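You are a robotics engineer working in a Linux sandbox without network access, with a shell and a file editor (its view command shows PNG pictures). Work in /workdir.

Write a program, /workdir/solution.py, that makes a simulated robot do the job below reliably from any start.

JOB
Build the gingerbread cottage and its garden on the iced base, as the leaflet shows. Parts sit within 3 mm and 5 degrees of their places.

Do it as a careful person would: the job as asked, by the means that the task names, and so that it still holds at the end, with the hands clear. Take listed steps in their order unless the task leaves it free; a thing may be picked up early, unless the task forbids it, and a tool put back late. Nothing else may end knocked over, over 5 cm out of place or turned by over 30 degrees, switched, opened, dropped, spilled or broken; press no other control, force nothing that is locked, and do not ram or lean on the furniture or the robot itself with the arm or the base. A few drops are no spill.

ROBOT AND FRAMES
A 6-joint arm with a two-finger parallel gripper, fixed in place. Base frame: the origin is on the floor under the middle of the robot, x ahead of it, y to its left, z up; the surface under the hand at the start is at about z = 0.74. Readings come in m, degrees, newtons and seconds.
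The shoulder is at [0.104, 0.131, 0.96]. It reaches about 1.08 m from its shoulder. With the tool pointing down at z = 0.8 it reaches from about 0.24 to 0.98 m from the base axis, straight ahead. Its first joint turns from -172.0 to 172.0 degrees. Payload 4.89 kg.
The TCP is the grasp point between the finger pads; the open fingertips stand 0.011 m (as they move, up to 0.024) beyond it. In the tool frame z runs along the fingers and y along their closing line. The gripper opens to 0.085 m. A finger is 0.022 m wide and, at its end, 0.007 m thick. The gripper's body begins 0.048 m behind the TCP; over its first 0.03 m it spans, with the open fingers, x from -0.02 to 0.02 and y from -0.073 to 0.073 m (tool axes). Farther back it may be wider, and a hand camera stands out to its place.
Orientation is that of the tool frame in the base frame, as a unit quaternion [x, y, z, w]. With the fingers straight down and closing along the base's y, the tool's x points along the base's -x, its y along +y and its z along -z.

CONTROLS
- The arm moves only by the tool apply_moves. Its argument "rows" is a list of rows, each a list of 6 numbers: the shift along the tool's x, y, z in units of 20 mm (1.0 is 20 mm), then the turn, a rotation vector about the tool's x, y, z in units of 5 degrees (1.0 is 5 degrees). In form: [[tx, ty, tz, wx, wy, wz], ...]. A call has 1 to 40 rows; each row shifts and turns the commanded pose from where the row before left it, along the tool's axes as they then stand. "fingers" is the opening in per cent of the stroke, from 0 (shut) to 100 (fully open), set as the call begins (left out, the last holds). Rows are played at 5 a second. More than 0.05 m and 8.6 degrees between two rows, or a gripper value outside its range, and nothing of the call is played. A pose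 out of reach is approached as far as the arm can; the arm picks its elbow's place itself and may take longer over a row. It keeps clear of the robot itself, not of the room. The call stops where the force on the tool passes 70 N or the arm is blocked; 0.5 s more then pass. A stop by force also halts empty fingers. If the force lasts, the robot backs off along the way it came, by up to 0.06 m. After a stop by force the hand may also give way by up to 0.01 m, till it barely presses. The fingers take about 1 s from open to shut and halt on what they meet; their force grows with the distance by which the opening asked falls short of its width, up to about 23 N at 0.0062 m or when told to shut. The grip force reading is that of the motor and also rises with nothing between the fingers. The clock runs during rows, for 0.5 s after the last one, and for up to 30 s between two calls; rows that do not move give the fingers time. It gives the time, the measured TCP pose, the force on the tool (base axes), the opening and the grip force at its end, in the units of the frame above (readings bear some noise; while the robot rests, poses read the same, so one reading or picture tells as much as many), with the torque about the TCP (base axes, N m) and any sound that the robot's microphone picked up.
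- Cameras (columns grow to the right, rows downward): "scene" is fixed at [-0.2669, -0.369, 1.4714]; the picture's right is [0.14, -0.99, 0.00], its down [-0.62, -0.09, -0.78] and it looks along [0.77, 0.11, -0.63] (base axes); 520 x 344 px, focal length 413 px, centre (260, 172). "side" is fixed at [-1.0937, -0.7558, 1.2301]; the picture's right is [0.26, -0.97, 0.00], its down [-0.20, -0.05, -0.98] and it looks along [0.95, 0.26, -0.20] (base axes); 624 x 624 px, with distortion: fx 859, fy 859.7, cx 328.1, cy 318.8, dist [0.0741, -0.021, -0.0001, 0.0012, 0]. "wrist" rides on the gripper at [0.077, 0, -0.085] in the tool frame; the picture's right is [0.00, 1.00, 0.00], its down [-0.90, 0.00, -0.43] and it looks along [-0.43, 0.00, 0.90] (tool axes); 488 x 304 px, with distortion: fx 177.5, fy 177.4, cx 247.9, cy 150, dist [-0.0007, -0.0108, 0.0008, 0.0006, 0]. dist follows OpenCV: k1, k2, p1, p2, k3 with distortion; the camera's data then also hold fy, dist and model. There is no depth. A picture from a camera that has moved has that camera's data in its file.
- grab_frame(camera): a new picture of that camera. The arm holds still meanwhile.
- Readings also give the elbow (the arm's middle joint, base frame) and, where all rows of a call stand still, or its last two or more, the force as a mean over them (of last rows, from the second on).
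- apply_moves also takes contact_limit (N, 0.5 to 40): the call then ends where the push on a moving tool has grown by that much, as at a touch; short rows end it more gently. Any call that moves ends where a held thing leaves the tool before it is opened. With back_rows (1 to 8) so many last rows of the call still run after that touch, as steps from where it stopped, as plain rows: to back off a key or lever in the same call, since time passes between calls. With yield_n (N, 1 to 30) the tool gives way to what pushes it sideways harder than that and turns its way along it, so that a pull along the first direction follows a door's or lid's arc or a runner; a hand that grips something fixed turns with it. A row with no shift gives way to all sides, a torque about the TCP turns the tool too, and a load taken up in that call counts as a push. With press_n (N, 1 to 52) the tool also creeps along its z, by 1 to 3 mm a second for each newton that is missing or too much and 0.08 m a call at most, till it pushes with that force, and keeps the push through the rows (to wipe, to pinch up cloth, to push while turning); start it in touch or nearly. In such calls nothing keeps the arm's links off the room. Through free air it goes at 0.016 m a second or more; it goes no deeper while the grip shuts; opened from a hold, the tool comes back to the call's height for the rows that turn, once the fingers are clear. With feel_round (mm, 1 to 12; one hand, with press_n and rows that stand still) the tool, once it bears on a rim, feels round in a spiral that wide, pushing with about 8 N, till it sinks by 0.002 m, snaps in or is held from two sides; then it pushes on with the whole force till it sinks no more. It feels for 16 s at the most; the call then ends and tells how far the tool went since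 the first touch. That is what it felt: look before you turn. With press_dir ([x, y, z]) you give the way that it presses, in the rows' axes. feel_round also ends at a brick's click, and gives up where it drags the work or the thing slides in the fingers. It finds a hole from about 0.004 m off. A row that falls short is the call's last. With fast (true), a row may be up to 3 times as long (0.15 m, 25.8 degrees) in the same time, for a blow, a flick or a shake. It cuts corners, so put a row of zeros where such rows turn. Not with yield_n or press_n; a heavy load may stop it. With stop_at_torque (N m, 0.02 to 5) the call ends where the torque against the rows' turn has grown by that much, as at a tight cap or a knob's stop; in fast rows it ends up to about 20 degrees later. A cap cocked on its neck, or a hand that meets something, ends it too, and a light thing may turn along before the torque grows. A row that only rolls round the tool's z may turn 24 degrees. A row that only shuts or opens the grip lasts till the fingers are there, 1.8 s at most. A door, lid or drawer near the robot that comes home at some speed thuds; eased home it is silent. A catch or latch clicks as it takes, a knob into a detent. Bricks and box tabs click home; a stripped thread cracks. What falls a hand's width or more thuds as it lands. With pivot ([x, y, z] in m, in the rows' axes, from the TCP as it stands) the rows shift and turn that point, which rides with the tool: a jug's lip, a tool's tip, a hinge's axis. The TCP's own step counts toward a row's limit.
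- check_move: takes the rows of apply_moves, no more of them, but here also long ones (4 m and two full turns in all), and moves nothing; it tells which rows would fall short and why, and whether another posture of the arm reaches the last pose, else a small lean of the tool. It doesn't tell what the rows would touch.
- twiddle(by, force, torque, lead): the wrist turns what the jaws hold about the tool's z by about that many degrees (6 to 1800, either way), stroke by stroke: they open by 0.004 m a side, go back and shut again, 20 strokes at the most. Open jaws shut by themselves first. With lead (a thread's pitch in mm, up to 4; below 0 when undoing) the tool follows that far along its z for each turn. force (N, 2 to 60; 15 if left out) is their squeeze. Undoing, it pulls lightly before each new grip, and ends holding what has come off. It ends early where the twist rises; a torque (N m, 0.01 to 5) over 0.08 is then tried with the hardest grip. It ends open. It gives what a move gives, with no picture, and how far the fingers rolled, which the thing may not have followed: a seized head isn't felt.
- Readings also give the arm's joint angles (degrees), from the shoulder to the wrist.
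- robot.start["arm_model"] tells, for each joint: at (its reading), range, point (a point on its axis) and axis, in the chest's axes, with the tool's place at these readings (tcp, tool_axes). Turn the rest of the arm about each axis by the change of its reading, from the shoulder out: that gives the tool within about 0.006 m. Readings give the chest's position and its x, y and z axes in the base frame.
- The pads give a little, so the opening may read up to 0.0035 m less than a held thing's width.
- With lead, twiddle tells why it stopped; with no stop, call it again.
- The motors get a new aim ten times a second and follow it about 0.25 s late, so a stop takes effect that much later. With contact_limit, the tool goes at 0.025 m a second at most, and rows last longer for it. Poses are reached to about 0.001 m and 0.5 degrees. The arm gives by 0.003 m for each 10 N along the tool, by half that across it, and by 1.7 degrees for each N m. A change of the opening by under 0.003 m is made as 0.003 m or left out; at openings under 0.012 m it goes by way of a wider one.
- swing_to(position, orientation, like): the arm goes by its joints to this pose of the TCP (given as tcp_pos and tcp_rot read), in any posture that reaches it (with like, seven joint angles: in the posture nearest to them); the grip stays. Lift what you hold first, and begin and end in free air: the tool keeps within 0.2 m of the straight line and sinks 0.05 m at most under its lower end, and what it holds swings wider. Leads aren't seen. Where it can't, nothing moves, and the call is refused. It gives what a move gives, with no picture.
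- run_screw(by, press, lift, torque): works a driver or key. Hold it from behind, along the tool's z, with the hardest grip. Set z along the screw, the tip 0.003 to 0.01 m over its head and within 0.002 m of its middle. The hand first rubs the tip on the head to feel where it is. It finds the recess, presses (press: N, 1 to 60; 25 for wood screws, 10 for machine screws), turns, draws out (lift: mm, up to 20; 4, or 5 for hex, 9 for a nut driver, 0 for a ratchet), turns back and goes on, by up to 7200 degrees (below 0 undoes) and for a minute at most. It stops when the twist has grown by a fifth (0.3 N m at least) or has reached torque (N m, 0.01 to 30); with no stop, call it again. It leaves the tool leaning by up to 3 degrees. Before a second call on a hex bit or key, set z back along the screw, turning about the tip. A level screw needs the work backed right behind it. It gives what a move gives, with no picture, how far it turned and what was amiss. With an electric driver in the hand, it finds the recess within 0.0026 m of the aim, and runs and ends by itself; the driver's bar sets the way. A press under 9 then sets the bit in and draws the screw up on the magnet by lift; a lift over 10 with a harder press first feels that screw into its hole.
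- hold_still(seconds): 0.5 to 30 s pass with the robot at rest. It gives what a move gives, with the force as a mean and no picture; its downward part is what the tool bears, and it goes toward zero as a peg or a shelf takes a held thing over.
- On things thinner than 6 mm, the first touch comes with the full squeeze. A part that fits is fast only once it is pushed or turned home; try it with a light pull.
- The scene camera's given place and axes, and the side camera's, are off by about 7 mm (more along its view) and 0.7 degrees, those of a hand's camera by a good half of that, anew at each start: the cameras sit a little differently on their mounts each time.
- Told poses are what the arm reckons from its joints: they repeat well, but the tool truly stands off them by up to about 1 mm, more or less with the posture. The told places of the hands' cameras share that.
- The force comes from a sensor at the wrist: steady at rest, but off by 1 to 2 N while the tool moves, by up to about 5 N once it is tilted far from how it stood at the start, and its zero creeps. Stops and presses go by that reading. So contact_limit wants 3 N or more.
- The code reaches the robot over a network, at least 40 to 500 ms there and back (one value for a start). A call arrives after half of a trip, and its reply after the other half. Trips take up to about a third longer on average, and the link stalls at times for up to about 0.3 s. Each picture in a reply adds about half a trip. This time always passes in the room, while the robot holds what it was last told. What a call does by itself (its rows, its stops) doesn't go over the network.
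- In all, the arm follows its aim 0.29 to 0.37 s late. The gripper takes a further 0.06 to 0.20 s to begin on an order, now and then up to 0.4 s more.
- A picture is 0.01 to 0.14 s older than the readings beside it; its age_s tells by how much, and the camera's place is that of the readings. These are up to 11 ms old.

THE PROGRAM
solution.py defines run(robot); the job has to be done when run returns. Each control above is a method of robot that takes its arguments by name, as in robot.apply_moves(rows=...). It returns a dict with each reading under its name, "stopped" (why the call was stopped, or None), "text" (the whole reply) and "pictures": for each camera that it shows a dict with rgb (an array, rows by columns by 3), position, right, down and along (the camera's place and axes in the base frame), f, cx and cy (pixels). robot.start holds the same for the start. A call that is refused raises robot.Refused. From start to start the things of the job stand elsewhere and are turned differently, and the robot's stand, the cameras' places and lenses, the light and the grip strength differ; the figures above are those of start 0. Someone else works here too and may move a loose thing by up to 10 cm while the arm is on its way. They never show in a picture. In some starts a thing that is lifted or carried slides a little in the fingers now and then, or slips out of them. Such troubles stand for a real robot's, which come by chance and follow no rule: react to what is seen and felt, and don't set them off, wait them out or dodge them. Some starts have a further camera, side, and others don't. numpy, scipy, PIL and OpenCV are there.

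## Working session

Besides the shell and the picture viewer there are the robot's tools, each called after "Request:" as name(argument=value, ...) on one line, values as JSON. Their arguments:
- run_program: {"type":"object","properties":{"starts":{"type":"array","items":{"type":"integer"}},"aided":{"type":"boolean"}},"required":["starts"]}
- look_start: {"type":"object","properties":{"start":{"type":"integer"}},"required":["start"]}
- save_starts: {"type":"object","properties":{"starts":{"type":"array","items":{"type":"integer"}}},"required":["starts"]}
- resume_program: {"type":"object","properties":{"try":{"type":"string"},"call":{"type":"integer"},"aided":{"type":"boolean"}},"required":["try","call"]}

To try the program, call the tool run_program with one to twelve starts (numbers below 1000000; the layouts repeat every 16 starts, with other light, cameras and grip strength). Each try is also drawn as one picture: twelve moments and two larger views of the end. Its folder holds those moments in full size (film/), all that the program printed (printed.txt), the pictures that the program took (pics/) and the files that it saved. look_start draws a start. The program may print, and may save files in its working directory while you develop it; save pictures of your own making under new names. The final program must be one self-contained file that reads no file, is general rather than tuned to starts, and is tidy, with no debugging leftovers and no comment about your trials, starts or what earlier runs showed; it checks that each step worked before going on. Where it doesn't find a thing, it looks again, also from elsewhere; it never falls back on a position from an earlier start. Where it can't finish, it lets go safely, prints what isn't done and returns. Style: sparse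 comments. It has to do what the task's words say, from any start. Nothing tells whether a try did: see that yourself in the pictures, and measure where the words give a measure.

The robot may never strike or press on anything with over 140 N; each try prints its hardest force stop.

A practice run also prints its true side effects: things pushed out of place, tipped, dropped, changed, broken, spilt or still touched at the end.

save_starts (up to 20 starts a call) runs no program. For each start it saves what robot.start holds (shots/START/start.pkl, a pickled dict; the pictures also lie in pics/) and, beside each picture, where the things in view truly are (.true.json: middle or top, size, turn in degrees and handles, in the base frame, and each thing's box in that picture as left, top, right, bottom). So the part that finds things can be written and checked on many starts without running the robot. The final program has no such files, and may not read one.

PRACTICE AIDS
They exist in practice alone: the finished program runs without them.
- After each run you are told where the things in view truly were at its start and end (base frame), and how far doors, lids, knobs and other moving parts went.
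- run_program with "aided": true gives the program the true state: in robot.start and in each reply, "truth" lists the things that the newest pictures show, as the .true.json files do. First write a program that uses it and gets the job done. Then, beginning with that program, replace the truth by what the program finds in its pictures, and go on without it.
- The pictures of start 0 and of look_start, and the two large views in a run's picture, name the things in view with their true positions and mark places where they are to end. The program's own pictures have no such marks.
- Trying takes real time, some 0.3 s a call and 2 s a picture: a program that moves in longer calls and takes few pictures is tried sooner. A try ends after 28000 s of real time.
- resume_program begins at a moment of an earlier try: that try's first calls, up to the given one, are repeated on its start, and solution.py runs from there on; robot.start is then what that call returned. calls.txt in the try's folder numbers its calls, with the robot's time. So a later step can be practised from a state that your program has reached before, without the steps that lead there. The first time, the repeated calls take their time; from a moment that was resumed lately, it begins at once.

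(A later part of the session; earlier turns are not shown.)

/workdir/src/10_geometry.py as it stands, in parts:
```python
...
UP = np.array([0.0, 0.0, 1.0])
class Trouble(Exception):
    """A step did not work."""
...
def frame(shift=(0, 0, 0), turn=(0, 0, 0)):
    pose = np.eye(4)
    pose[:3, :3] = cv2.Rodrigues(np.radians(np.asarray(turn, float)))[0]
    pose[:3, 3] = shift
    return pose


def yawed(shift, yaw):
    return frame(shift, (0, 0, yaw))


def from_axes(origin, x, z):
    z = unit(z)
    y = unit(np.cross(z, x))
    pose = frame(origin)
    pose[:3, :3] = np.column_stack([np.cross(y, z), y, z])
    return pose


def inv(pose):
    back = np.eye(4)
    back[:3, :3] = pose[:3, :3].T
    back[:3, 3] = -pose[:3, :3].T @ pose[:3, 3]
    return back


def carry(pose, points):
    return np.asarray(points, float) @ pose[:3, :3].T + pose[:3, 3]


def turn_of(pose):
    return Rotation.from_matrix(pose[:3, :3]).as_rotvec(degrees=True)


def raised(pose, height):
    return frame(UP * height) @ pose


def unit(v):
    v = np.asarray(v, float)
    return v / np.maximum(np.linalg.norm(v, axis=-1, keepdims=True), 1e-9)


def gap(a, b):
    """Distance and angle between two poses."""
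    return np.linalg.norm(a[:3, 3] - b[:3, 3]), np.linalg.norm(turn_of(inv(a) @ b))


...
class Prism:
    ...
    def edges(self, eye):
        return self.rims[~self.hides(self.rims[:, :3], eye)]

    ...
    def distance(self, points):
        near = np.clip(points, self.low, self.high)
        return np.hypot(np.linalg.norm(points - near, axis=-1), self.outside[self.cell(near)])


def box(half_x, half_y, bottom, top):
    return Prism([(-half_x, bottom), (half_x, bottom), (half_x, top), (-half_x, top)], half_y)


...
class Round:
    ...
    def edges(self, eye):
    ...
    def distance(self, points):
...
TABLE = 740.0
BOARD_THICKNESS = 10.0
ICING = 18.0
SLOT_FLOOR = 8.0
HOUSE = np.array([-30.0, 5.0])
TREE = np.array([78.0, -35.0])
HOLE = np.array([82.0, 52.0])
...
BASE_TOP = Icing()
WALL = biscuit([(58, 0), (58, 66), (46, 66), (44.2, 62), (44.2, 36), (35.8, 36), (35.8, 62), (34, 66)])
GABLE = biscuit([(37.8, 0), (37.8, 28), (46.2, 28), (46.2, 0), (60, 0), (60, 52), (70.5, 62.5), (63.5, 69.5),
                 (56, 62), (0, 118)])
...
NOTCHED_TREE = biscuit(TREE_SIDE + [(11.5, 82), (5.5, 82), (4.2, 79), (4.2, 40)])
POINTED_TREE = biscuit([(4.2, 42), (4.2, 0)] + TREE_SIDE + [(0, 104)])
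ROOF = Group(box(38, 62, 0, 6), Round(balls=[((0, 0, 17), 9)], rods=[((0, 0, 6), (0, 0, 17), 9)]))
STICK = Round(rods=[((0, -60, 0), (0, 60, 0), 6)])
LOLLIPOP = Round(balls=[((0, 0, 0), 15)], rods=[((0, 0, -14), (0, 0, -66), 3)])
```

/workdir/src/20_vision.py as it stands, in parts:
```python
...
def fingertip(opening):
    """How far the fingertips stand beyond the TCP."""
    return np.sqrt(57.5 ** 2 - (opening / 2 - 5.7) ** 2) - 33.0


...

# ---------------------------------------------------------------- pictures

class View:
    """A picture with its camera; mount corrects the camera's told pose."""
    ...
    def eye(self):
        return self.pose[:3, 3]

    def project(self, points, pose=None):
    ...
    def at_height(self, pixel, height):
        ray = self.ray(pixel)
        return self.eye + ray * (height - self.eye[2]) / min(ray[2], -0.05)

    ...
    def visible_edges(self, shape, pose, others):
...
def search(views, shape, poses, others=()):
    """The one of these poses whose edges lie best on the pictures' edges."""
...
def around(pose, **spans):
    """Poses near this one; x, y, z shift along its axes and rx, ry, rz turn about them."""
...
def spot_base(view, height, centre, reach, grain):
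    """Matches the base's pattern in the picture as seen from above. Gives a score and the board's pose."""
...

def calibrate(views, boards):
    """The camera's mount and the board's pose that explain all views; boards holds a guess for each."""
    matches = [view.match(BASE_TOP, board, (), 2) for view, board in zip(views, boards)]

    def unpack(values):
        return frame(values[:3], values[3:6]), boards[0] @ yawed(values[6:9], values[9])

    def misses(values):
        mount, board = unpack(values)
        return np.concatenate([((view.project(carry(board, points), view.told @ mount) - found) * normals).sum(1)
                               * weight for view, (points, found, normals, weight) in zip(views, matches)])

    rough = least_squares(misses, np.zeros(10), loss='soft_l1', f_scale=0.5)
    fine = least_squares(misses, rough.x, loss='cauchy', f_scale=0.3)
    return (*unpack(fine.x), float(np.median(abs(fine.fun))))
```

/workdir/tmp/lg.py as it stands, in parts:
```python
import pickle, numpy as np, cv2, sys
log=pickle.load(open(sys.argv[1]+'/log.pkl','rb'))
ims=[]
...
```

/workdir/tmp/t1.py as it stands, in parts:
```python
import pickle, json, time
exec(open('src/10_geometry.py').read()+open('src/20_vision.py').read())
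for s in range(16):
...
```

View /workdir/tmp/a.png

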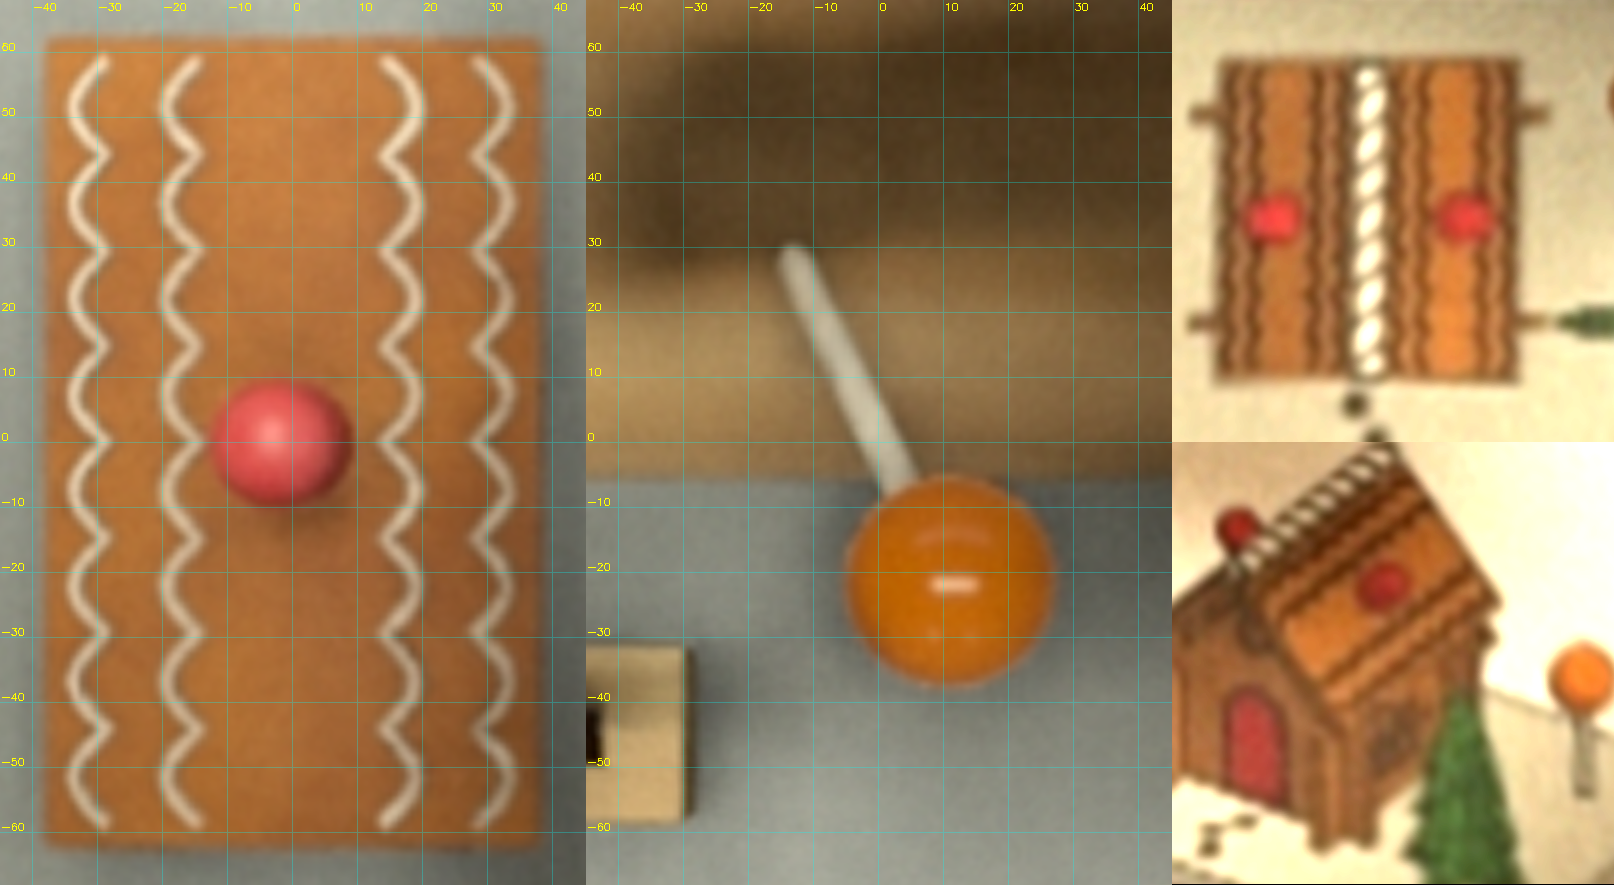

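```bash
cd /workdir; sed -i 's/(0, 0, -66), 3)\])/(0, 0, -66), 2.6)])/' src/10_geometry.py
cat > src/30_arm.py <<'E'


# ---------------------------------------------------------------- the arm

STILL = [0.0] * 6
TRAVEL_STEP = 30.0
FINE_STEP = 3.0


def hand_balls(opening):
    """Rows of centre and radius that cover the hand and its camera, in the tool frame."""
    tip, inner = fingertip(opening), opening / 2
    balls = []
    for side in (-1, 1):
        balls += [(x, side * (inner + y), tip - 0.5, 0.5) for x in (-10.5, -3.5, 3.5, 10.5) for y in (0.5, 6.5)]
        balls += [(x, side * (inner + 4 + 0.2 * back), tip - back, 4)
                  for x in (-7, 0, 7) for back in (4, 10, 16, 22, 28, 34)]
        joint, knuckle = np.array([inner + 22, tip - 48]), np.array([51 + 0.12 * opening, -63 - 0.27 * opening])
        links = [joint + (knuckle - joint) * k for k in np.linspace(-0.15, 1, 6)] + [(inner + 10, tip - 40)]
        balls += [(x, side * y, z, 9) for x in (-8, 8) for y, z in links]
        balls += [(x, side * (inner / 2 + 10), z, 11) for x in (-9, 9) for z in (-40, -55, -70)]
    balls += [(0, 0, z, 42) for z in range(-92, -250, -25)]
    return np.array(balls + [(86, 0, -102, 28), (55, 0, -128, 22)], float)


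class Arm:
    def __init__(self, robot):
        self.robot = robot
        model = robot.start['arm_model']
        chest = np.array(robot.start['chest position']) * 1000
        self.zero, self.limits = np.array(model['at']), np.array(model['range'])
        self.points, self.axes = np.array(model['point']) * 1000 + chest, np.array(model['axis'])
        x_axis, _, z_axis = model['tool_axes']
        self.rest = from_axes(np.array(model['tcp']) * 1000 + chest, x_axis, z_axis)
        self.note(robot.start)

    def note(self, reply):
        self.tool = frame(np.array(reply['tcp_pos']) * 1000,
                          Rotation.from_quat(reply['tcp_rot']).as_rotvec(degrees=True))
        self.joints = np.array(reply['joint angles'], float)
        self.opening = reply['gripper_width'] * 1000
        self.force = np.array(reply.get('mean force') or reply['wrist_force'], float)
        self.stopped = reply['stopped']

    def chain(self, joints):
        """The tool's pose, and a point and the axis of each joint."""
        pose, points, axes = np.eye(4), [], []
        for angle, point, axis in zip(joints - self.zero, self.points, self.axes):
            points.append(carry(pose, point))
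            axes.append(pose[:3, :3] @ axis)
            pose = pose @ frame(point, axis * angle) @ frame(-point)
        return pose @ self.rest, np.array(points), np.array(axes)

    def solve(self, goal, joints):
        for _ in range(12):
            pose, points, axes = self.chain(joints)
            miss = np.r_[goal[:3, 3] - pose[:3, 3], 4 * turn_of(goal @ inv(pose))]
            if np.linalg.norm(miss) < 1:
                within = (joints >= self.limits[:, 0] + 3) & (joints <= self.limits[:, 1] - 3)
                return joints if within[self.axes.any(1)].all() and joints[3] > 15 else None
            slope = np.vstack([np.radians(np.cross(axes, pose[:3, 3] - points)).T, 4 * axes.T])
            joints = joints + np.clip(np.linalg.solve(slope.T @ slope + 0.02 * np.eye(7), slope.T @ miss), -25, 25)
        return None

    def link_balls(self, joints):
        points = self.chain(joints)[1]
        centres = np.vstack([np.linspace(points[3], points[4], 8), np.linspace(points[4], points[5], 4),
                             np.linspace(points[5], points[6], 3)])
        return np.column_stack([centres, np.full(len(centres), 58.0)])

    def route(self, start, joints, goal):
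        """A straight way to the goal that the joints allow: a function of progress, and stations on it."""
        quaternion = Rotation.from_matrix(goal[:3, :3] @ start[:3, :3].T).as_quat()
        short = (2 * np.degrees(np.arctan2(quaternion[2], quaternion[3])) + 180) % 360 - 180
        lean = turn_of(yawed((0, 0, 0), -short) @ goal @ inv(start))
        shift = goal[:3, 3] - start[:3, 3]
        for yaw in (short, short - np.copysign(360, short)):
            def way(done, yaw=yaw):
                pose = yawed((0, 0, 0), yaw * done) @ frame(turn=lean * done) @ start
                pose[:3, 3] = start[:3, 3] + shift * done
                return pose

            turn = abs(yaw) + np.linalg.norm(lean)
            stations, now = [], joints
            for done in np.linspace(0, 1, 2 + int(max(turn / 12, np.linalg.norm(shift) / 15)))[1:]:
                now = self.solve(way(done), now)
                if now is None:
                    break
                stations.append((way(done), now))
            else:
                return way, turn, stations
        return None

    def play(self, poses, **options):
        rows, last = [], self.tool
        for pose in poses:
            step = inv(last) @ pose
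            rows.append([float(v) for v in np.r_[step[:3, 3] / 20, turn_of(step) / 5]])
            last = pose
        for first in range(0, len(rows), 40):
            self.note(self.robot.apply_moves(rows=rows[first:first + 40], **options))
            if self.stopped:
                return False
        return True

    def move(self, *goals, step=TRAVEL_STEP):
        """Goes through the goals in free air. The arm lands exactly only after a short last row."""
        poses, pose, joints = [self.tool], self.tool, self.joints
        for goal in goals:
            found = self.route(pose, joints, goal)
            if found is None:
                raise Trouble('a pose is out of reach')
            way, turn, stations = found
            count = 1 + int(max(turn / 7.5, gap(pose, goal)[0] / step))
            poses += [way(done) for done in np.linspace(0, 1, count + 1)[1:]]
            pose, joints = goal, stations[-1][1]
        back = poses[-2][:3, 3] - pose[:3, 3]
        back = unit(back) if np.linalg.norm(back) > 1.5 * FINE_STEP else UP
        if not self.play(poses[1:-1] + [frame(back * FINE_STEP) @ pose, pose, pose]):
            raise Trouble('the arm was stopped: ' + self.stopped)

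    def feel(self, goal, limit=4.0, step=FINE_STEP):
        """Creeps straight to the goal, or till it touches something. Gives the way left."""
        start, length = self.tool, gap(self.tool, goal)[0]
        if length > 0.5:
            count = max(1, int(length / step))
            shift = start[:3, 3] - goal[:3, 3]
            self.play([frame(shift * left) @ goal for left in np.linspace(1, 0, count + 1)[1:]], contact_limit=limit)
        return gap(self.tool, goal)[0]

    def fingers(self, opening):
        self.note(self.robot.apply_moves(rows=[STILL] * 2, fingers=float(np.clip(opening / 0.87, 0, 100))))
        return self.opening

    def picture(self, camera):
        return self.robot.grab_frame(camera=camera)['pictures'][camera]
E
cat > src/40_job.py <<'E'


# ---------------------------------------------------------------- the job

CAMERA = frame((77, 0, -85), (0, -25.5, 0))
DOWN = frame(turn=(0, 180, 0))
HALF_TURN = yawed((0, 0, 0), 180)
IN_PLANE = (3, 0.5, 3, 0.5, 3, 0.5)


def hand_down(point, heading):
    """The tool pointing down, with its camera looking toward the heading."""
    return yawed(point, heading) @ DOWN


def viewpoint(target, heading, elevation, distance):
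    return yawed(target, heading) @ frame(turn=(0, 90 + elevation, 0)) @ frame((0, 0, -distance)) @ inv(CAMERA)


class Part:
    """home and place are in the board frame; pose is where the part was last seen, or None."""

    def __init__(self, name, shape, home, place, grip=0.0, heading=0.0, entry=0.0):
        self.name, self.shape, self.home, self.place = name, shape, home, place
        self.grip, self.heading, self.entry = grip, heading, entry
        self.pose = None
        self.done = False


def kit():
    def wall(name, rack, side):
        return Part(name, WALL, frame((-300, rack, 0)), yawed((HOUSE[0] + 42 * side, HOUSE[1], SLOT_FLOOR), 90),
                    grip=66, heading=90, entry=10)

    def gable(name, rack, side):
        return Part(name, GABLE, frame((-300, rack, 0)), frame((HOUSE[0], HOUSE[1] + 40 * side, ICING)),
                    grip=102, heading=180, entry=56)

    def roof(name, row, yaw):
        place = yawed((*HOUSE, ICING + 118), yaw) @ frame(turn=(0, 45, 0)) @ frame((41.2, 0, 0))
        return Part(name, ROOF, yawed((240, row, 0), 90), place, heading=yaw)

    return [wall('left wall', -100, -1), wall('right wall', -30, 1),
            gable('window gable', 110, 1), gable('door gable', 40, -1),
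            roof('left roof', -90, 180), roof('right roof', 10, 0),
            Part('candy stick', STICK, frame((355, -40, 20)), frame((*HOUSE, ICING + 124)), heading=90),
            Part('notched tree', NOTCHED_TREE, frame((225, 105, 0)), frame((*TREE, SLOT_FLOOR)),
                 grip=72, heading=180, entry=10),
            Part('pointed tree', POINTED_TREE, frame((325, 105, 0)), yawed((*TREE, SLOT_FLOOR), 90),
                 grip=107.5, heading=90, entry=82),
            Part('lollipop', LOLLIPOP, None, frame((*HOLE, SLOT_FLOOR + 66)), entry=10)]


FIXTURES = [(box(1000, 1000, -60, -BOARD_THICKNESS), frame()), (box(420, 150, -BOARD_THICKNESS, 0), frame()),
            (box(128, 98, 0, ICING), frame()), (box(13, 13, 0, 20), frame((-210, -100, 0))),
            *[(box(70, 12, 0, 12), frame((-300, y, 0))) for y in (-100, -30, 40, 110)],
            *[(box(44, 12, 0, 12), frame((x, 105, 0))) for x in (225, 325)],
            *[(box(14, 6, 0, 18), frame((355, y, 0))) for y in (-78, -2)]]


class Job:
    def __init__(self, robot):
        self.arm = Arm(robot)
        self.first_pictures = robot.start['pictures']
        self.parts = kit()
        self.mount = np.eye(4)
        self.board = None
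        self.load = None
        self.held = None

    # -------- seeing

    def look(self):
        return View(self.arm.picture('wrist'), self.mount, self.arm.tool, self.arm.opening)

    def look_at(self, target, heading, elevation=64.5, distance=200):
        """A picture of a point of the board frame, from the nearest viewpoint that is free."""
        for turn, lower, farther in sorted(itertools.product((0, 30, -30, 60, -60), (0, 10, 20), (0, 40, 80)),
                                           key=lambda k: abs(k[0]) / 2 + k[1] + k[2] / 4):
            plan = self.plan(self.board @ viewpoint(target, heading + turn, elevation - lower, distance + farther), 8)
            if plan:
                self.arm.move(*plan)
                return self.look()
        raise Trouble('no viewpoint is free')

    def things(self, *but):
        """Shapes and poses of the fixtures and the known parts."""
        found = [(shape, self.board @ pose) for shape, pose in FIXTURES]
        found += [(part.shape, part.pose) for part in self.parts
                  if part.pose is not None and part is not self.load and part not in but]
        return found

    def screens(self, *but):
        """All that may hide an edge in a picture."""
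        load = [(self.load.shape, self.arm.tool @ self.held)] if self.load and self.load not in but else []
        return self.things(*but)[2:] + load

    def survey(self):
        """Finds the base, and calibrates the hand's camera on it."""
        arm = self.arm
        height = TABLE + BOARD_THICKNESS
        views = [View(picture, tool=arm.tool if name == 'wrist' else None, opening=arm.opening)
                 for name, picture in self.first_pictures.items()]
        guesses = sorted((spot_base(view, height, arm.tool[:2, 3], 750, 6) for view in views), key=lambda g: -g[0])
        spots = [pose[:2, 3] for score, pose in guesses if score > 0.4]
        spots += [600 * np.array([np.cos(a), np.sin(a)]) for a in np.radians([-30, 0, -60, 30])]
        for spot in spots:
            heading = np.degrees(np.arctan2(spot[1], spot[0]))
            goal = hand_down((*(spot - 40 * unit(spot)), height + 280), heading)
            if arm.route(arm.tool, arm.joints, goal) is None:
                continue
            arm.move(goal)
            view = self.look()
            score, board = spot_base(view, height, spot, 330, 3)
            if score > 0.45:
                board, share = refine([view], BASE_TOP, board, (10, 10, 20, 0, 0, 5), reaches=(4, 3, 2, 1.5))
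                if share > 0.6:
                    break
        else:
            raise Trouble('the iced base was not found')
        self.board = board
        views, boards = [], []
        for heading, elevation in ((90, 85), (90, 52), (0, 75), (-30, 58), (180, 60), (170, 82)):
            view = self.look_at((0, 0, ICING), heading, elevation, 185)
            board = search([view], BASE_TOP, around(self.board, x=(10, 1), y=(10, 1), z=(8, 4)))
            board, share = refine([view], BASE_TOP, board, (5, 5, 8, 2, 2, 2), reaches=(4, 3, 2, 1.5))
            if share > 0.5:
                views.append(view)
                boards.append(board)
        if len(views) < 4:
            raise Trouble('the iced base was not seen well enough')
        self.mount, self.board, miss = calibrate(views, boards, self.board)
        if miss > 0.5:
            raise Trouble('the views of the base do not agree')
        for part in self.parts:
            part.pose = None if part.home is None else self.board @ part.home

    # -------- moving

    def clearance(self, balls, things):
        return min((shape.distance(carry(inv(pose), balls[:, :3])) - balls[:, 3]).min() for shape, pose in things)

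    def tool_balls(self, opening=None):
        balls = hand_balls(self.arm.opening if opening is None else opening)
        if self.load:
            rims = np.vstack([self.load.shape.edges(1e4 * np.array(eye))[::2, :3] for eye in ((0, 1, 0), (1, 0.5, -1))])
            balls = np.vstack([balls, np.column_stack([carry(self.held, rims), np.zeros(len(rims))])])
        return balls

    def room(self, stations, balls, things):
        swept = [np.column_stack([carry(pose, balls[:, :3]), balls[:, 3]]) for pose, _ in stations]
        return self.clearance(np.vstack(swept + [self.arm.link_balls(joints) for _, joints in stations]), things)

    def plan(self, goal, margin=2.0):
        """The lowest free way to the goal: up, across and down. None if there is none."""
        arm, things, balls = self.arm, self.things(), self.tool_balls()
        if self.room([(goal, arm.joints)], balls, things) < margin:
            return None
        low, high = sorted((arm.tool[2, 3], goal[2, 3]))
        for height in (low, *np.arange(high, self.board[2, 3] + 330, 20)):
            corners = [raised(pose, max(height - pose[2, 3], 0)) for pose in (arm.tool, goal)] + [goal]
            pose, joints, legs = arm.tool, arm.joints, []
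            for corner in corners:
                found = arm.route(pose, joints, corner)
                if found is None:
                    break
                legs.append(found[2])
                pose, joints = found[2][-1]
            else:
                if self.room(legs[1], balls, things) > 12 and self.room(legs[2], balls, things) >= margin:
                    return [c for c, last in zip(corners, [arm.tool] + corners) if max(gap(c, last)) > 0.01] or [goal]
        return None

    def travel(self, *goals):
        """Goes to the first of these poses that has a free way, and gives it."""
        for goal in goals:
            plan = self.plan(goal)
            if plan:
                self.arm.move(*plan)
                return goal
        raise Trouble('no way is free')

    # -------- holding

    def grasp(self, part, width):
        if abs(self.arm.fingers(0) - width) > 3.5:
            raise Trouble('the fingers did not close on it')
        self.load, self.held = part, inv(self.arm.tool) @ part.pose

    def release(self, opening):
        self.load.pose = self.arm.tool @ self.held
        self.load = self.held = None
        self.arm.fingers(opening)

    def take_bearings(self):
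        """Measures the base and the held part in one picture. Gives the board's pose as it shows there."""
        part, tool, view = self.load, self.arm.tool, self.look()
        pose, share = refine([view], part.shape, tool @ self.held, IN_PLANE if part.shape is not ROOF else [3] * 6)
        self.held = inv(tool) @ pose
        board, share = refine([view], BASE_TOP, self.board, (1, 1, 0.5, 0, 0, 0.2), self.screens())
        return board

    # -------- the biscuits that stand in slots

    def fetch_biscuit(self, part):
        arm, home = self.arm, self.board @ part.home
        top = part.shape.high[2]
        arm.fingers(24)
        views = [self.look_at(part.home[:3, 3] + (0, 0, top / 2), 150, 64.5, 130 + top / 2)]
        pose = search(views, part.shape, around(home, x=(5, 1), rx=(7, 0.7)), self.screens(part))
        part.pose, share = refine(views, part.shape, pose, (3, 0.7, 0.5, 4, 0.2, 0.5), self.screens(part))
        self.travel(*[frame(carry(part.pose, (0, 0, top)) - carry(home, (0, 0, top))) @ home
                      @ hand_down((0, 0, top + 32), heading) for heading in (180, 0)])
        views.append(self.look())
        part.pose, share = refine(views, part.shape, part.pose, (3, 0.7, 0.5, 4, 0.2, 0.5), self.screens(part))
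        if share < 0.4:
            raise Trouble('it is not in its rack')
        local = inv(home) @ part.pose
        upright = home @ frame((local[0, 3], np.clip(local[1, 3], -0.4, 0.4), 0))
        facing = 180 if arm.tool[:3, 0] @ home[:3, 0] > 0 else 0
        grip = upright @ hand_down((0, 0, part.grip), facing)
        aside = frame(carry(part.pose, (0, 0, part.grip - 8)) - carry(upright, (0, 0, part.grip - 8)))
        arm.move(aside @ raised(grip, top + 28 - part.grip))
        if arm.feel(aside @ grip, 5, 5) > 1.5:
            raise Trouble('the fingers met something')
        if gap(arm.tool, grip)[0] > 0.6:
            arm.move(grip)
        part.pose = upright
        self.grasp(part, 7)
        arm.move(raised(grip, 26), step=6)

    def seat_biscuit(self, part):
        arm = self.arm
        ways = [part.place @ turn for turn in (np.eye(4), HALF_TURN)]
        facing = self.board @ hand_down((0, 0, 0), part.heading)
        place = min(ways, key=lambda way: gap(self.board @ way @ inv(self.held), facing)[1])
        self.travel(raised(self.board @ place @ inv(self.held), part.entry + 8))
        for attempt in range(3):
            goal = self.take_bearings() @ place @ inv(self.held)
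            arm.move(raised(goal, part.entry + 4))
            left = arm.feel(raised(goal, -2))
            if left < 3.5:
                break
            arm.move(raised(goal, part.entry + 8), step=6)
        else:
            raise Trouble('it did not go into its slot')
        self.release(22)
        arm.move(raised(arm.tool, part.shape.high[2] - part.grip + 45), step=10)

    # -------- roofs and ridge

    def fetch_roof(self, part):
        arm = self.arm
        view = self.look_at((260, -40, 0), 90, 70, 280)
        taken = [other.pose[:3, 3] for other in self.parts if other.done]
        found = []
        for point in blobs(view, is_red, self.board[2, 3] + 18, 10):
            if all(np.linalg.norm(point - other) > 40 for other in taken):
                pose = yawed((*point[:2], self.board[2, 3]), 0)
                pose = search([view], ROOF, around(pose, x=(4, 2), y=(4, 2), rz=(90, 2)))
                pose, share = refine([view], ROOF, pose, (4, 4, 4, 2, 2, 4))
                if share > 0.45:
                    found.append(pose)
        if not found:
            raise Trouble('it was not found')
        found.sort(key=lambda pose: np.linalg.norm(pose[:3, 3] - carry(self.board, part.home[:3, 3])))
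        for roof, pose in zip([p for p in self.parts if p.shape is ROOF and not p.done], found):
            roof.pose = pose
        arm.fingers(40)
        grip = hand_down((0, 0, 32), 0)
        poses = sorted((part.pose, part.pose @ HALF_TURN),
                       key=lambda pose: gap(pose @ grip, self.board @ hand_down((0, 0, 0), 90))[1])
        hover = self.travel(*[pose @ frame((0, 0, 45)) @ grip for pose in poses])
        part.pose, share = refine([self.look()], ROOF, hover @ inv(frame((0, 0, 45)) @ grip), (3, 3, 1, 1, 1, 3))
        if share < 0.45:
            raise Trouble('it is no longer there')
        arm.move(part.pose @ frame((0, 0, 22)) @ grip)
        if arm.feel(part.pose @ grip, 5, 5) > 2:
            raise Trouble('the fingers met something')
        self.grasp(part, 18)
        arm.move(raised(arm.tool, 35), step=8)

    def lay_roof(self, part):
        arm = self.arm
        self.travel(self.board @ part.place @ frame((-3, 0, 25)) @ inv(self.held))
        place = self.take_bearings() @ part.place
        arm.move(place @ frame((-1.5, 0, 12)) @ inv(self.held))
        left = arm.feel(place @ frame((-1.5, 0, -4)) @ inv(self.held), 3.5)
        if not 0.5 < left < 7:
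            raise Trouble('it did not come to lie on the gables')
        self.release(34)
        arm.move(arm.tool @ frame((0, 0, -40)), step=10)

    def fetch_stick(self, part):
        arm = self.arm
        arm.fingers(32)
        views = [self.look_at(part.home[:3, 3], 45, 64.5, 170)]
        pose = search(views, STICK, around(self.board @ part.home, x=(5, 1), y=(20, 1)), self.screens(part))
        part.pose, share = refine(views, STICK, pose, (3, 3, 1, 1, 0, 2), self.screens(part))
        grip = hand_down((0, 0, fingertip(12) - 4), 90)
        self.travel(part.pose @ frame((0, 0, 30)) @ grip)
        views.append(self.look())
        part.pose, share = refine(views, STICK, part.pose, (3, 3, 1, 1, 0, 2), self.screens(part))
        if share < 0.4:
            raise Trouble('it is not in its cradle')
        arm.move(part.pose @ frame((0, 0, 14)) @ grip)
        if arm.feel(part.pose @ grip, 5, 5) > 2:
            raise Trouble('the fingers met something')
        self.grasp(part, 12)
        arm.move(raised(arm.tool, 30), step=8)

    def lay_stick(self, part):
        arm = self.arm
        self.travel(self.board @ raised(part.place, 20) @ inv(self.held))
        goal = self.take_bearings() @ part.place @ inv(self.held)
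        arm.move(raised(goal, 9))
        if arm.feel(raised(goal, -1), 3) > 4:
            raise Trouble('it did not come to lie on the ridge')
        self.release(20)
        arm.move(raised(arm.tool, 40), step=8)

    def run(self):
        self.survey()
        for part in self.parts[:-1]:
            if part.shape is ROOF:
                self.fetch_roof(part)
                self.lay_roof(part)
            elif part.shape is STICK:
                self.fetch_stick(part)
                self.lay_stick(part)
            else:
                self.fetch_biscuit(part)
                self.seat_biscuit(part)
            part.done = True
            self.look()


def run(robot):
    Job(robot).run()
E
python3 - <<'E'
s=open('src/20_vision.py').read()
s=s.replace('''def calibrate(views, boards):
    """The camera's mount and the board's pose that explain all views; boards holds a guess for each."""''','''def is_red(rgb):
    red, green, blue = np.moveaxis(rgb + 4, -1, 0)
    return (red > 1.9 * green) & (blue > 0.72 * green) & (red > 60)


def blobs(view, test, height, radius):
    """Places at this height of round patches of a colour that are about this large."""
    mask = cv2.morphologyEx(test(view.rgb).astype(np.uint8), cv2.MORPH_CLOSE, np.ones((3, 3), np.uint8))
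    found = []
    for contour in cv2.findContours(mask, cv2.RETR_EXTERNAL, cv2.CHAIN_APPROX_NONE)[0]:
        pixel, sides, _ = cv2.minAreaRect(contour)
        point = view.at_height(pixel, height)
        across = 2 * radius * view.focal[0] / carry(inv(view.pose), point)[2]
        if 0.45 * across < min(sides) + 1 < 1.5 * across and max(sides) < 2.5 * across:
            found.append(point)
    return found


def calibrate(views, boards, start):
    """The camera's mount and the board's pose that explain all views; boards holds each view's own fit."""''').replace("boards[0] @ yawed(values[6:9]","start @ yawed(values[6:9]")
open('src/20_vision.py','w').write(s)
E
cat > src/dbg.py <<'E'


# ---- development only
import pickle, traceback, time, os
_LOG = {'views': [], 'fits': [], 'calls': []}
_job = [None]
def _fmt(pose):
    return '%s %s' % (np.round(pose[:3, 3], 2).tolist(), np.round(turn_of(pose), 2).tolist())
_view_init = View.__init__
def _vi(self, picture, mount=np.eye(4), tool=None, opening=None):
    _view_init(self, picture, mount, tool, opening)
    self.n = len(_LOG['views'])
    _LOG['views'].append((picture, mount, tool, opening))
View.__init__ = _vi
def _name(shape):
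    return [k for k, v in globals().items() if v is shape and k.isupper()][0]
_refine = refine
def refine(views, shape, pose, doubt, *a, **k):
    out = _refine(views, shape, pose, doubt, *a, **k)
    others = a[0] if a else k.get('others', ())
    b = _job[0].board if _job[0].board is not None else np.eye(4)
    pts = [v.project(carry(out[0], v.visible_edges(shape, out[0], others)[:, :3])) for v in views]
    _LOG['fits'].append(([v.n for v in views], _name(shape), pose, out[0], out[1], pts, b))
    print('  fit#%d %s views %s share %.2f moved %s at %s' % (len(_LOG['fits']) - 1, _name(shape), [v.n for v in views], out[1], _fmt(inv(pose) @ out[0]), _fmt(inv(b) @ out[0])))
    return out
_note = Arm.note
def _nt(self, reply):
    _note(self, reply)
    self.reply = reply
    _LOG['calls'].append({k: v for k, v in reply.items() if k not in ('pictures', 'arm_model')})
    extra = [l for l in reply['text'].split('\n') if l.split(':')[0] not in ('clock', 'tcp_pos', 'tcp_rot', 'wrist_force', 'mean force', 'torque', 'gripper_width', 'gripper_force', 'joint angles', 'elbow', 'chest position', 'chest axes', "joints allow a turn about the tool's z of") and 'changed by as much' not in l]
    if extra: print('  !! t=%.1f' % reply['clock'], extra)
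Arm.note = _nt
def _wrap(cls, name, post=None):
    f = getattr(cls, name)
    def g(self, *a, **k):
        if post is None: print('==', name, [getattr(x, 'name', '') for x in a], 't=%.0f' % self.arm.reply['clock'], 'cpu %.0f' % time.process_time())
        try:
            r = f(self, *a, **k)
        except Trouble as e:
            if post is None: print('  TROUBLE in', name, e)
            raise
        if post: post(self, r, *a, **k)
        return r
    setattr(cls, name, g)
def _pm(self, r, *goals, **k):
    d, a = gap(self.tool, goals[-1])
    if d > 0.45 or a > 0.25: print('  landed off %.2f mm %.2f deg' % (d, a))
_wrap(Arm, 'move', _pm)
_wrap(Arm, 'feel', lambda self, r, goal, *a, **k: print('  feel left %.2f' % r, np.round((inv(goal) @ self.tool)[:3, 3], 2), 'stop' if self.stopped else '', self.force, 'w %.1f' % self.opening))
_wrap(Arm, 'fingers', lambda self, r, o: o == 0 and print('  shut ->', round(r, 1), self.force, self.reply['gripper_force']))
_wrap(Job, 'survey', lambda self, r: print('  mount', _fmt(self.mount), 'board', _fmt(self.board)))
for _n in list(vars(Job)):
    if _n.split('_')[0] in ('fetch', 'seat', 'lay', 'plant', 'find', 'check', 'rescue', 'stand', 'shove'): _wrap(Job, _n)
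_job_init = Job.__init__
def _ji(self, robot):
    _job[0] = self
    _job_init(self, robot)
Job.__init__ = _ji
_run = run
def run(robot):
    try:
        _run(robot)
    except Exception:
        print(traceback.format_exc())
    finally:
        print('END t=%.0f cpu %.0f views %d' % (_job[0].arm.reply['clock'], time.process_time(), len(_LOG['views'])))
        pickle.dump(_LOG, open('log.pkl', 'wb'))
E
cat > build.sh <<'E'
#!/bin/bash
cd /workdir
cat src/[0-9]*.py > core.py
if [ "$1" = final ]; then cp core.py solution.py; else cat core.py src/dbg.py $1 > solution.py; fi
python3 -c "import solution"
E
chmod +x build.sh; ./build.sh
cat > tmp/fits.py <<'E'
import sys; sys.path.insert(0,'/workdir')
from core import *
import pickle, glob
run=glob.glob(f'/workdir/runs/{int(sys.argv[1]):03d}_*')[0]
L=pickle.load(open(run+'/log.pkl','rb'))
ims=[];S=float(__import__('os').environ.get('S',2))
for a in sys.argv[2:]:
    if a[0]=='v': items=[(int(a[1:]),None,a)]
    else:
        f=L['fits'][int(a)]; items=[(n,p,'#%s v%d %s %.2f'%(a,n,f[1],f[4])) for n,p in zip(f[0],f[5])]
    for n,p,t in items:
        v=View(*L['views'][n]); im=v.rgb[:,:,::-1].astype('u1')
        im=cv2.resize(im,None,fx=S,fy=S,interpolation=cv2.INTER_CUBIC)
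        cs=cv2.findContours(cv2.resize(v.free,None,fx=S,fy=S),cv2.RETR_LIST,cv2.CHAIN_APPROX_NONE)[0]; cv2.drawContours(im,cs,-1,(160,80,0),1)
        if p is not None:
            for q in (p+0.5)*S-0.5: cv2.circle(im,tuple(np.round(q*16).astype(int)),10,(0,255,0),-1,cv2.LINE_AA,4)
        W=int(320*S);H=int(260*S)
        c=(p.mean(0)*S if p is not None and len(p) else np.array([244,130])*S)
        x0=int(np.clip(c[0]-W/2,0,im.shape[1]-W));y0=int(np.clip(c[1]-H/2,0,im.shape[0]-H))
        im=im[y0:y0+H,x0:x0+W].copy(); cv2.putText(im,t,(5,18),0,0.55,(0,255,255),1,cv2.LINE_AA); ims.append(im)
cols=min(3,len(ims))
while len(ims)%cols: ims.append(ims[0]*0)
cv2.imwrite('/workdir/tmp/a.png',np.vstack([np.hstack(ims[i:i+cols]) for i in range(0,len(ims),cols)]))
E
```

```text
(no output)
```

Request:
run_program(starts=[7])

```text
start 7: the program ran to its end; ended at 66 s after 37 calls; force stops 0; side effects: cottage wall is still touched; picture: runs/006_start7/film.png
truly, at the start (base frame, m): gingerbread wall middle [0.633, 0.003, 0.783], turned -135.0 degrees; gingerbread wall middle [0.682, -0.046, 0.783], turned -135.0 degrees; door gable middle [0.732, -0.096, 0.809], turned -135.0 degrees; window gable middle [0.781, -0.145, 0.809], turned -135.0 degrees; gingerbread roof middle [0.258, -0.385, 0.763], turned -45.0 degrees; gingerbread roof middle [0.329, -0.456, 0.763], turned -45.0 degrees; striped candy stick middle [0.212, -0.502, 0.77], turned -135.0 degrees; notched tree biscuit middle [0.406, -0.513, 0.791], turned -135.0 degrees; pointed tree biscuit middle [0.336, -0.583, 0.802], turned -135.0 degrees; orange lollipop middle [0.739, -0.249, 0.756], turned -112.0 degrees; iced cottage base middle [0.491, -0.279, 0.759], turned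 -135.0 degrees; grey biscuit board middle [0.491, -0.279, 0.755], turned -135.0 degrees; cottage leaflet middle [0.865, -0.396, 0.873], turned -147.0 degrees
truly, at the end (base frame, m): gingerbread wall middle [0.543, -0.23, 0.811], turned 135.0 degrees; gingerbread wall middle [0.682, -0.046, 0.783], turned -135.0 degrees; door gable middle [0.732, -0.096, 0.809], turned -135.0 degrees; window gable middle [0.781, -0.145, 0.809], turned -135.0 degrees; gingerbread roof middle [0.258, -0.385, 0.763], turned -45.0 degrees; gingerbread roof middle [0.329, -0.456, 0.763], turned -45.0 degrees; striped candy stick middle [0.212, -0.502, 0.77], turned -135.0 degrees; notched tree biscuit middle [0.406, -0.513, 0.791], turned -135.0 degrees; pointed tree biscuit middle [0.336, -0.583, 0.802], turned -135.0 degrees; orange lollipop middle [0.738, -0.252, 0.756], turned -114.0 degrees; iced cottage base middle [0.491, -0.279, 0.759], turned -135.0 degrees; grey biscuit board middle [0.491, -0.279, 0.755], turned -135.0 degrees; cottage leaflet middle [0.865, -0.396, 0.873], turned -147.0 degrees
share 0.99 moved [0.38, -0.32, -0.2] [0.05, -0.04, -0.03] at [-0.62, -0.32, -0.2] [0.05, -0.04, -0.03]
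  mount [1.17, 0.19, -1.71] [0.06, -0.03, 0.24] board [492.49, -279.32, 749.12] [-0.0, -0.0, -134.84]
== fetch_biscuit ['left wall'] t=28 cpu 6
  landed off 2.08 mm 0.41 deg
  fit#7 WALL views [10] share 0.68 moved [-0.86, 0.0, -0.05] [0.16, 0.0, 0.17] at [-300.86, -100.0, -0.05] [-0.54, 0.0, 0.17]
  landed off 0.50 mm 0.12 deg
  fit#8 WALL views [10, 11] share 0.72 moved [0.07, -0.0, -0.26] [-0.05, -0.01, -0.04] at [-300.78, -100.0, -0.31] [-0.59, -0.01, 0.13]
  feel left 0.59 [-0.09 -0.29  0.5 ]  [-0.5  0.1 -0.1] w 23.1
  landed off 0.41 mm 0.41 deg
  shut -> 6.9 [-0.44  0.2   0.12] 22.3
  landed off 0.69 mm 0.12 deg
== seat_biscuit ['left wall'] t=46 cpu 6
  landed off 0.86 mm 0.34 deg
  fit#9 WALL views [12] share 0.74 moved [-1.43, -0.31, -1.28] [0.12, 0.89, -0.13] at [-72.74, 7.03, 24.82] [0.92, 0.48, -89.82]
  fit#10 BASE_TOP views [12] share 0.99 moved [0.06, 0.24, 0.27] [0.0, 0.0, 0.02] at [0.06, 0.24, 0.27] [0.0, 0.0, 0.02]
  landed off 0.93 mm 0.41 deg
  feel left 7.08 [-0.71  0.3  -7.04] stop [ 0.3 -1.6  0.2] w 6.9
  landed off 1.13 mm 0.29 deg
  fit#11 WALL views [13] share 0.76 moved [-0.01, -0.14, -0.25] [0.06, 0.01, -0.06] at [-72.13, 4.05, 26.75] [-0.24, -0.17, -90.03]
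  fit#12 BASE_TOP views [13] share 0.99 moved [0.01, 0.12, 0.16] [0.0, 0.0, 0.01] at [0.01, 0.12, 0.16] [0.0, 0.0, 0.01]
  landed off 0.90 mm 0.28 deg
  feel left 5.69 [-0.96 -0.25 -5.6 ] stop [ 2.  -2.1 -2.6] w 6.9
  landed off 1.20 mm 0.34 deg
  fit#13 WALL views [14] share 0.85 moved [-0.47, -0.18, -0.55] [0.04, 0.27, 0.35] at [-72.14, 4.3, 26.39] [0.08, -0.16, -89.68]
  fit#14 BASE_TOP views [14] share 0.99 moved [-0.04, 0.01, 0.13] [0.0, 0.0, 0.07] at [-0.04, 0.01, 0.13] [0.0, 0.0, 0.07]
  landed off 0.73 mm 0.30 deg
  feel left 6.79 [-0.49  0.01 -6.77] stop [ 0.7 -0.5 -0.4] w 6.9
  landed off 0.64 mm 0.63 deg
  TROUBLE in seat_biscuit it did not go into its slot
Traceback (most recent call last):
  File "solution.py", line 1020, in run
    _run(robot)
    ~~~~^^^^^^^
  File "solution.py", line 957, in run
    Job(robot).run()
    ~~~~~~~~~~~~~~^^
  File "solution.py", line 951, in run
    self.seat_biscuit(part)
    ~~~~~~~~~~~~~~~~~^^^^^^
  File "solution.py", line 996, in g
    r = f(self, *a, **k)
  File "solution.py", line 864, in seat_biscuit
    raise Trouble('it did not go into its slot')
<run_path>.Trouble: it did not go into its slot

END t=66 cpu 7 views 15
```

```bash
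cd /workdir; cat > tmp/exp1.py <<'E'

def run(robot):
    arm=Arm(robot); cmd=[arm.tool.copy()]; out=[]
    def go(poses,tag,still=1,**k):
        rows=[];last=cmd[0]
        for p in poses:
            s=inv(last)@p; rows.append([float(v) for v in np.r_[s[:3,3]/20,turn_of(s)/5]]); last=p
        r=robot.apply_moves(rows=rows+[STILL]*still,**k); arm.note(r); cmd[0]=last
        e=inv(last)@arm.tool
        out.append((tag,last,arm.tool,arm.joints,arm.force,r['torque']))
        print(tag,'err',np.round(e[:3,3],1),np.round(turn_of(e),2),'abs',np.round((inv(H)@arm.tool)[:3,3],1),np.round(turn_of(inv(H)@arm.tool),2),arm.joints[[0,1,3,4,5,6]])
    H=hand_down((500,-280,900),-45)
    way,turn,_=arm.route(arm.tool,arm.joints,H)
    go([way(t) for t in np.linspace(0,1,15)[1:]],'arrive')
    for ax in range(3):
        for d in list(np.arange(1,13)*0.3)+list(np.arange(11,-1,-1)*0.3):
            go([H@frame(np.eye(3)[ax]*d)],'t%d %.1f'%(ax,d))
    for ax in (0,2):
        for d in list(np.arange(1,9)*0.15)+list(np.arange(7,-1,-1)*0.15):
            go([H@frame(turn=np.eye(3)[ax]*d)],'r%d %.2f'%(ax,d))
    for step in (1,2,3,5,10,30):
        for k in range(3):
            go([H@frame((0,0,-30))],'up')
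            go([H@frame((0,0,-z)) for z in np.arange(30-step,-0.1,-step)],'down%d'%step)
    pickle.dump(out,open('log.pkl','wb'))
E
./build.sh tmp/exp1.py
```

```text
(no output)
```

Request:
run_program(starts=[7])

```text
start 7: the program ran to its end; ended at 201 s after 141 calls; force stops 0; side effects: none; picture: runs/007_start7/film.png
truly, at the start (base frame, m): gingerbread wall middle [0.633, 0.003, 0.783], turned -135.0 degrees; gingerbread wall middle [0.682, -0.046, 0.783], turned -135.0 degrees; door gable middle [0.732, -0.096, 0.809], turned -135.0 degrees; window gable middle [0.781, -0.145, 0.809], turned -135.0 degrees; gingerbread roof middle [0.258, -0.385, 0.763], turned -45.0 degrees; gingerbread roof middle [0.329, -0.456, 0.763], turned -45.0 degrees; striped candy stick middle [0.212, -0.502, 0.77], turned -135.0 degrees; notched tree biscuit middle [0.406, -0.513, 0.791], turned -135.0 degrees; pointed tree biscuit middle [0.336, -0.583, 0.802], turned -135.0 degrees; orange lollipop middle [0.739, -0.249, 0.756], turned -112.0 degrees; iced cottage base middle [0.491, -0.279, 0.759], turned -135.0 degrees; grey biscuit board middle [0.491, -0.279, 0.755], turned -135.0 degrees; cottage leaflet middle [0.865, -0.396, 0.873], turned -147.0 degrees
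truly, at the end (base frame, m): gingerbread wall middle [0.633, 0.003, 0.783], turned -135.0 degrees; gingerbread wall middle [0.682, -0.046, 0.783], turned -135.0 degrees; door gable middle [0.732, -0.096, 0.809], turned -135.0 degrees; window gable middle [0.781, -0.145, 0.809], turned -135.0 degrees; gingerbread roof middle [0.258, -0.385, 0.763], turned -45.0 degrees; gingerbread roof middle [0.329, -0.456, 0.763], turned -45.0 degrees; striped candy stick middle [0.212, -0.502, 0.77], turned -135.0 degrees; notched tree biscuit middle [0.406, -0.513, 0.791], turned -135.0 degrees; pointed tree biscuit middle [0.336, -0.583, 0.802], turned -135.0 degrees; orange lollipop middle [0.739, -0.249, 0.756], turned -112.0 degrees; iced cottage base middle [0.491, -0.279, 0.759], turned -135.0 degrees; grey biscuit board middle [0.491, -0.279, 0.755], turned -135.0 degrees; cottage leaflet middle [0.865, -0.396, 0.873], turned -147.0 degrees
.7  90.   -2.5]
up err [0.1 0.2 0. ] [-0.04 -0.11 -0.08] abs [  0.1   0.2 -30. ] [-0.04 -0.11 -0.08] [-47.4   9.6 112.3 122.   90.   -2.5]
down3 err [0.  0.1 0.4] [-0.04 -0.11 -0.08] abs [0.  0.1 0.4] [-0.04 -0.11 -0.08] [-47.4  12.1 114.5 126.7  90.   -2.5]
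up err [0.  0.3 0. ] [-0.04 -0.11 -0.08] abs [  0.    0.3 -30. ] [-0.04 -0.11 -0.08] [-47.4   9.6 112.3 122.   90.   -2.5]
down5 err [0.1 0.2 0.5] [-0.04 -0.11 -0.08] abs [0.1 0.2 0.5] [-0.04 -0.11 -0.08] [-47.4  12.1 114.5 126.7  90.   -2.5]
up err [ 0.4  0.3 -0.1] [-0.04 -0.11 -0.08] abs [  0.4   0.3 -30.1] [-0.04 -0.11 -0.08] [-47.4   9.6 112.3 122.   90.   -2.5]
down5 err [0.1 0.1 0.7] [-0.04 -0.11 -0.08] abs [0.1 0.1 0.7] [-0.04 -0.11 -0.08] [-47.4  12.1 114.6 126.7  90.   -2.5]
up err [-0.1  0.2  0.2] [-0.04 -0.11 -0.08] abs [ -0.1   0.2 -29.8] [-0.04 -0.11 -0.08] [-47.4   9.6 112.3 122.   90.   -2.5]
down5 err [0.1 0.1 0.2] [-0.04 -0.11 -0.08] abs [0.1 0.1 0.2] [-0.04 -0.11 -0.08] [-47.4  12.1 114.5 126.7  90.   -2.5]
up err [0.4 0.2 0.4] [-0.04 -0.11 -0.08] abs [  0.4   0.2 -29.6] [-0.04 -0.11 -0.08] [-47.4   9.6 112.3 122.   90.   -2.5]
down10 err [0.4 0.2 0.4] [-0.04 -0.11 -0.08] abs [0.4 0.2 0.4] [-0.04 -0.11 -0.08] [-47.4  12.1 114.5 126.7  90.   -2.5]
up err [-0.1  0.1 -0.3] [-0.04 -0.11 -0.08] abs [ -0.1   0.1 -30.3] [-0.04 -0.11 -0.08] [-47.4   9.6 112.3 121.9  90.   -2.5]
down10 err [-0.1  0.1  0.2] [-0.04 -0.11 -0.08] abs [-0.1  0.1  0.2] [-0.04 -0.11 -0.08] [-47.4  12.1 114.5 126.7  90.   -2.5]
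up err [0.  0.1 0.3] [-0.04 -0.11 -0.08] abs [  0.    0.1 -29.7] [-0.04 -0.11 -0.08] [-47.4   9.6 112.3 122.   90.   -2.5]
down10 err [-0.2 -0.2  0.2] [-0.04 -0.11 -0.08] abs [-0.2 -0.2  0.2] [-0.04 -0.11 -0.08] [-47.4  12.1 114.5 126.7  90.   -2.5]
up err [-0.2  0.2 -0.1] [-0.04 -0.11 -0.08] abs [ -0.2   0.2 -30.1] [-0.04 -0.11 -0.08] [-47.4   9.6 112.3 122.   90.   -2.5]
down30 err [-0.1  0.1  0. ] [-0.    0.   -0.08] abs [-0.1  0.1  0. ] [-0.    0.   -0.08] [-47.4  12.1 114.5 126.6  90.   -2.5]
up err [ 0.   0.  -0.1] [-0.04 -0.11 -0.08] abs [  0.    0.  -30.1] [-0.04 -0.11 -0.08] [-47.4   9.6 112.3 121.9  90.   -2.5]
down30 err [-0.4 -0.1  0.2] [-0.    0.   -0.08] abs [-0.4 -0.1  0.2] [-0.    0.   -0.08] [-47.4  12.1 114.5 126.6  90.   -2.5]
up err [-0.1 -0.  -0.3] [-0.04 -0.11 -0.08] abs [ -0.1  -0.  -30.3] [-0.04 -0.11 -0.08] [-47.4   9.6 112.3 122.   90.   -2.5]
down30 err [ 0.2  0.1 -0.1] [-0.    0.   -0.08] abs [ 0.2  0.1 -0.1] [-0.    0.   -0.08] [-47.4  12.1 114.5 126.6  90.   -2.5]
```

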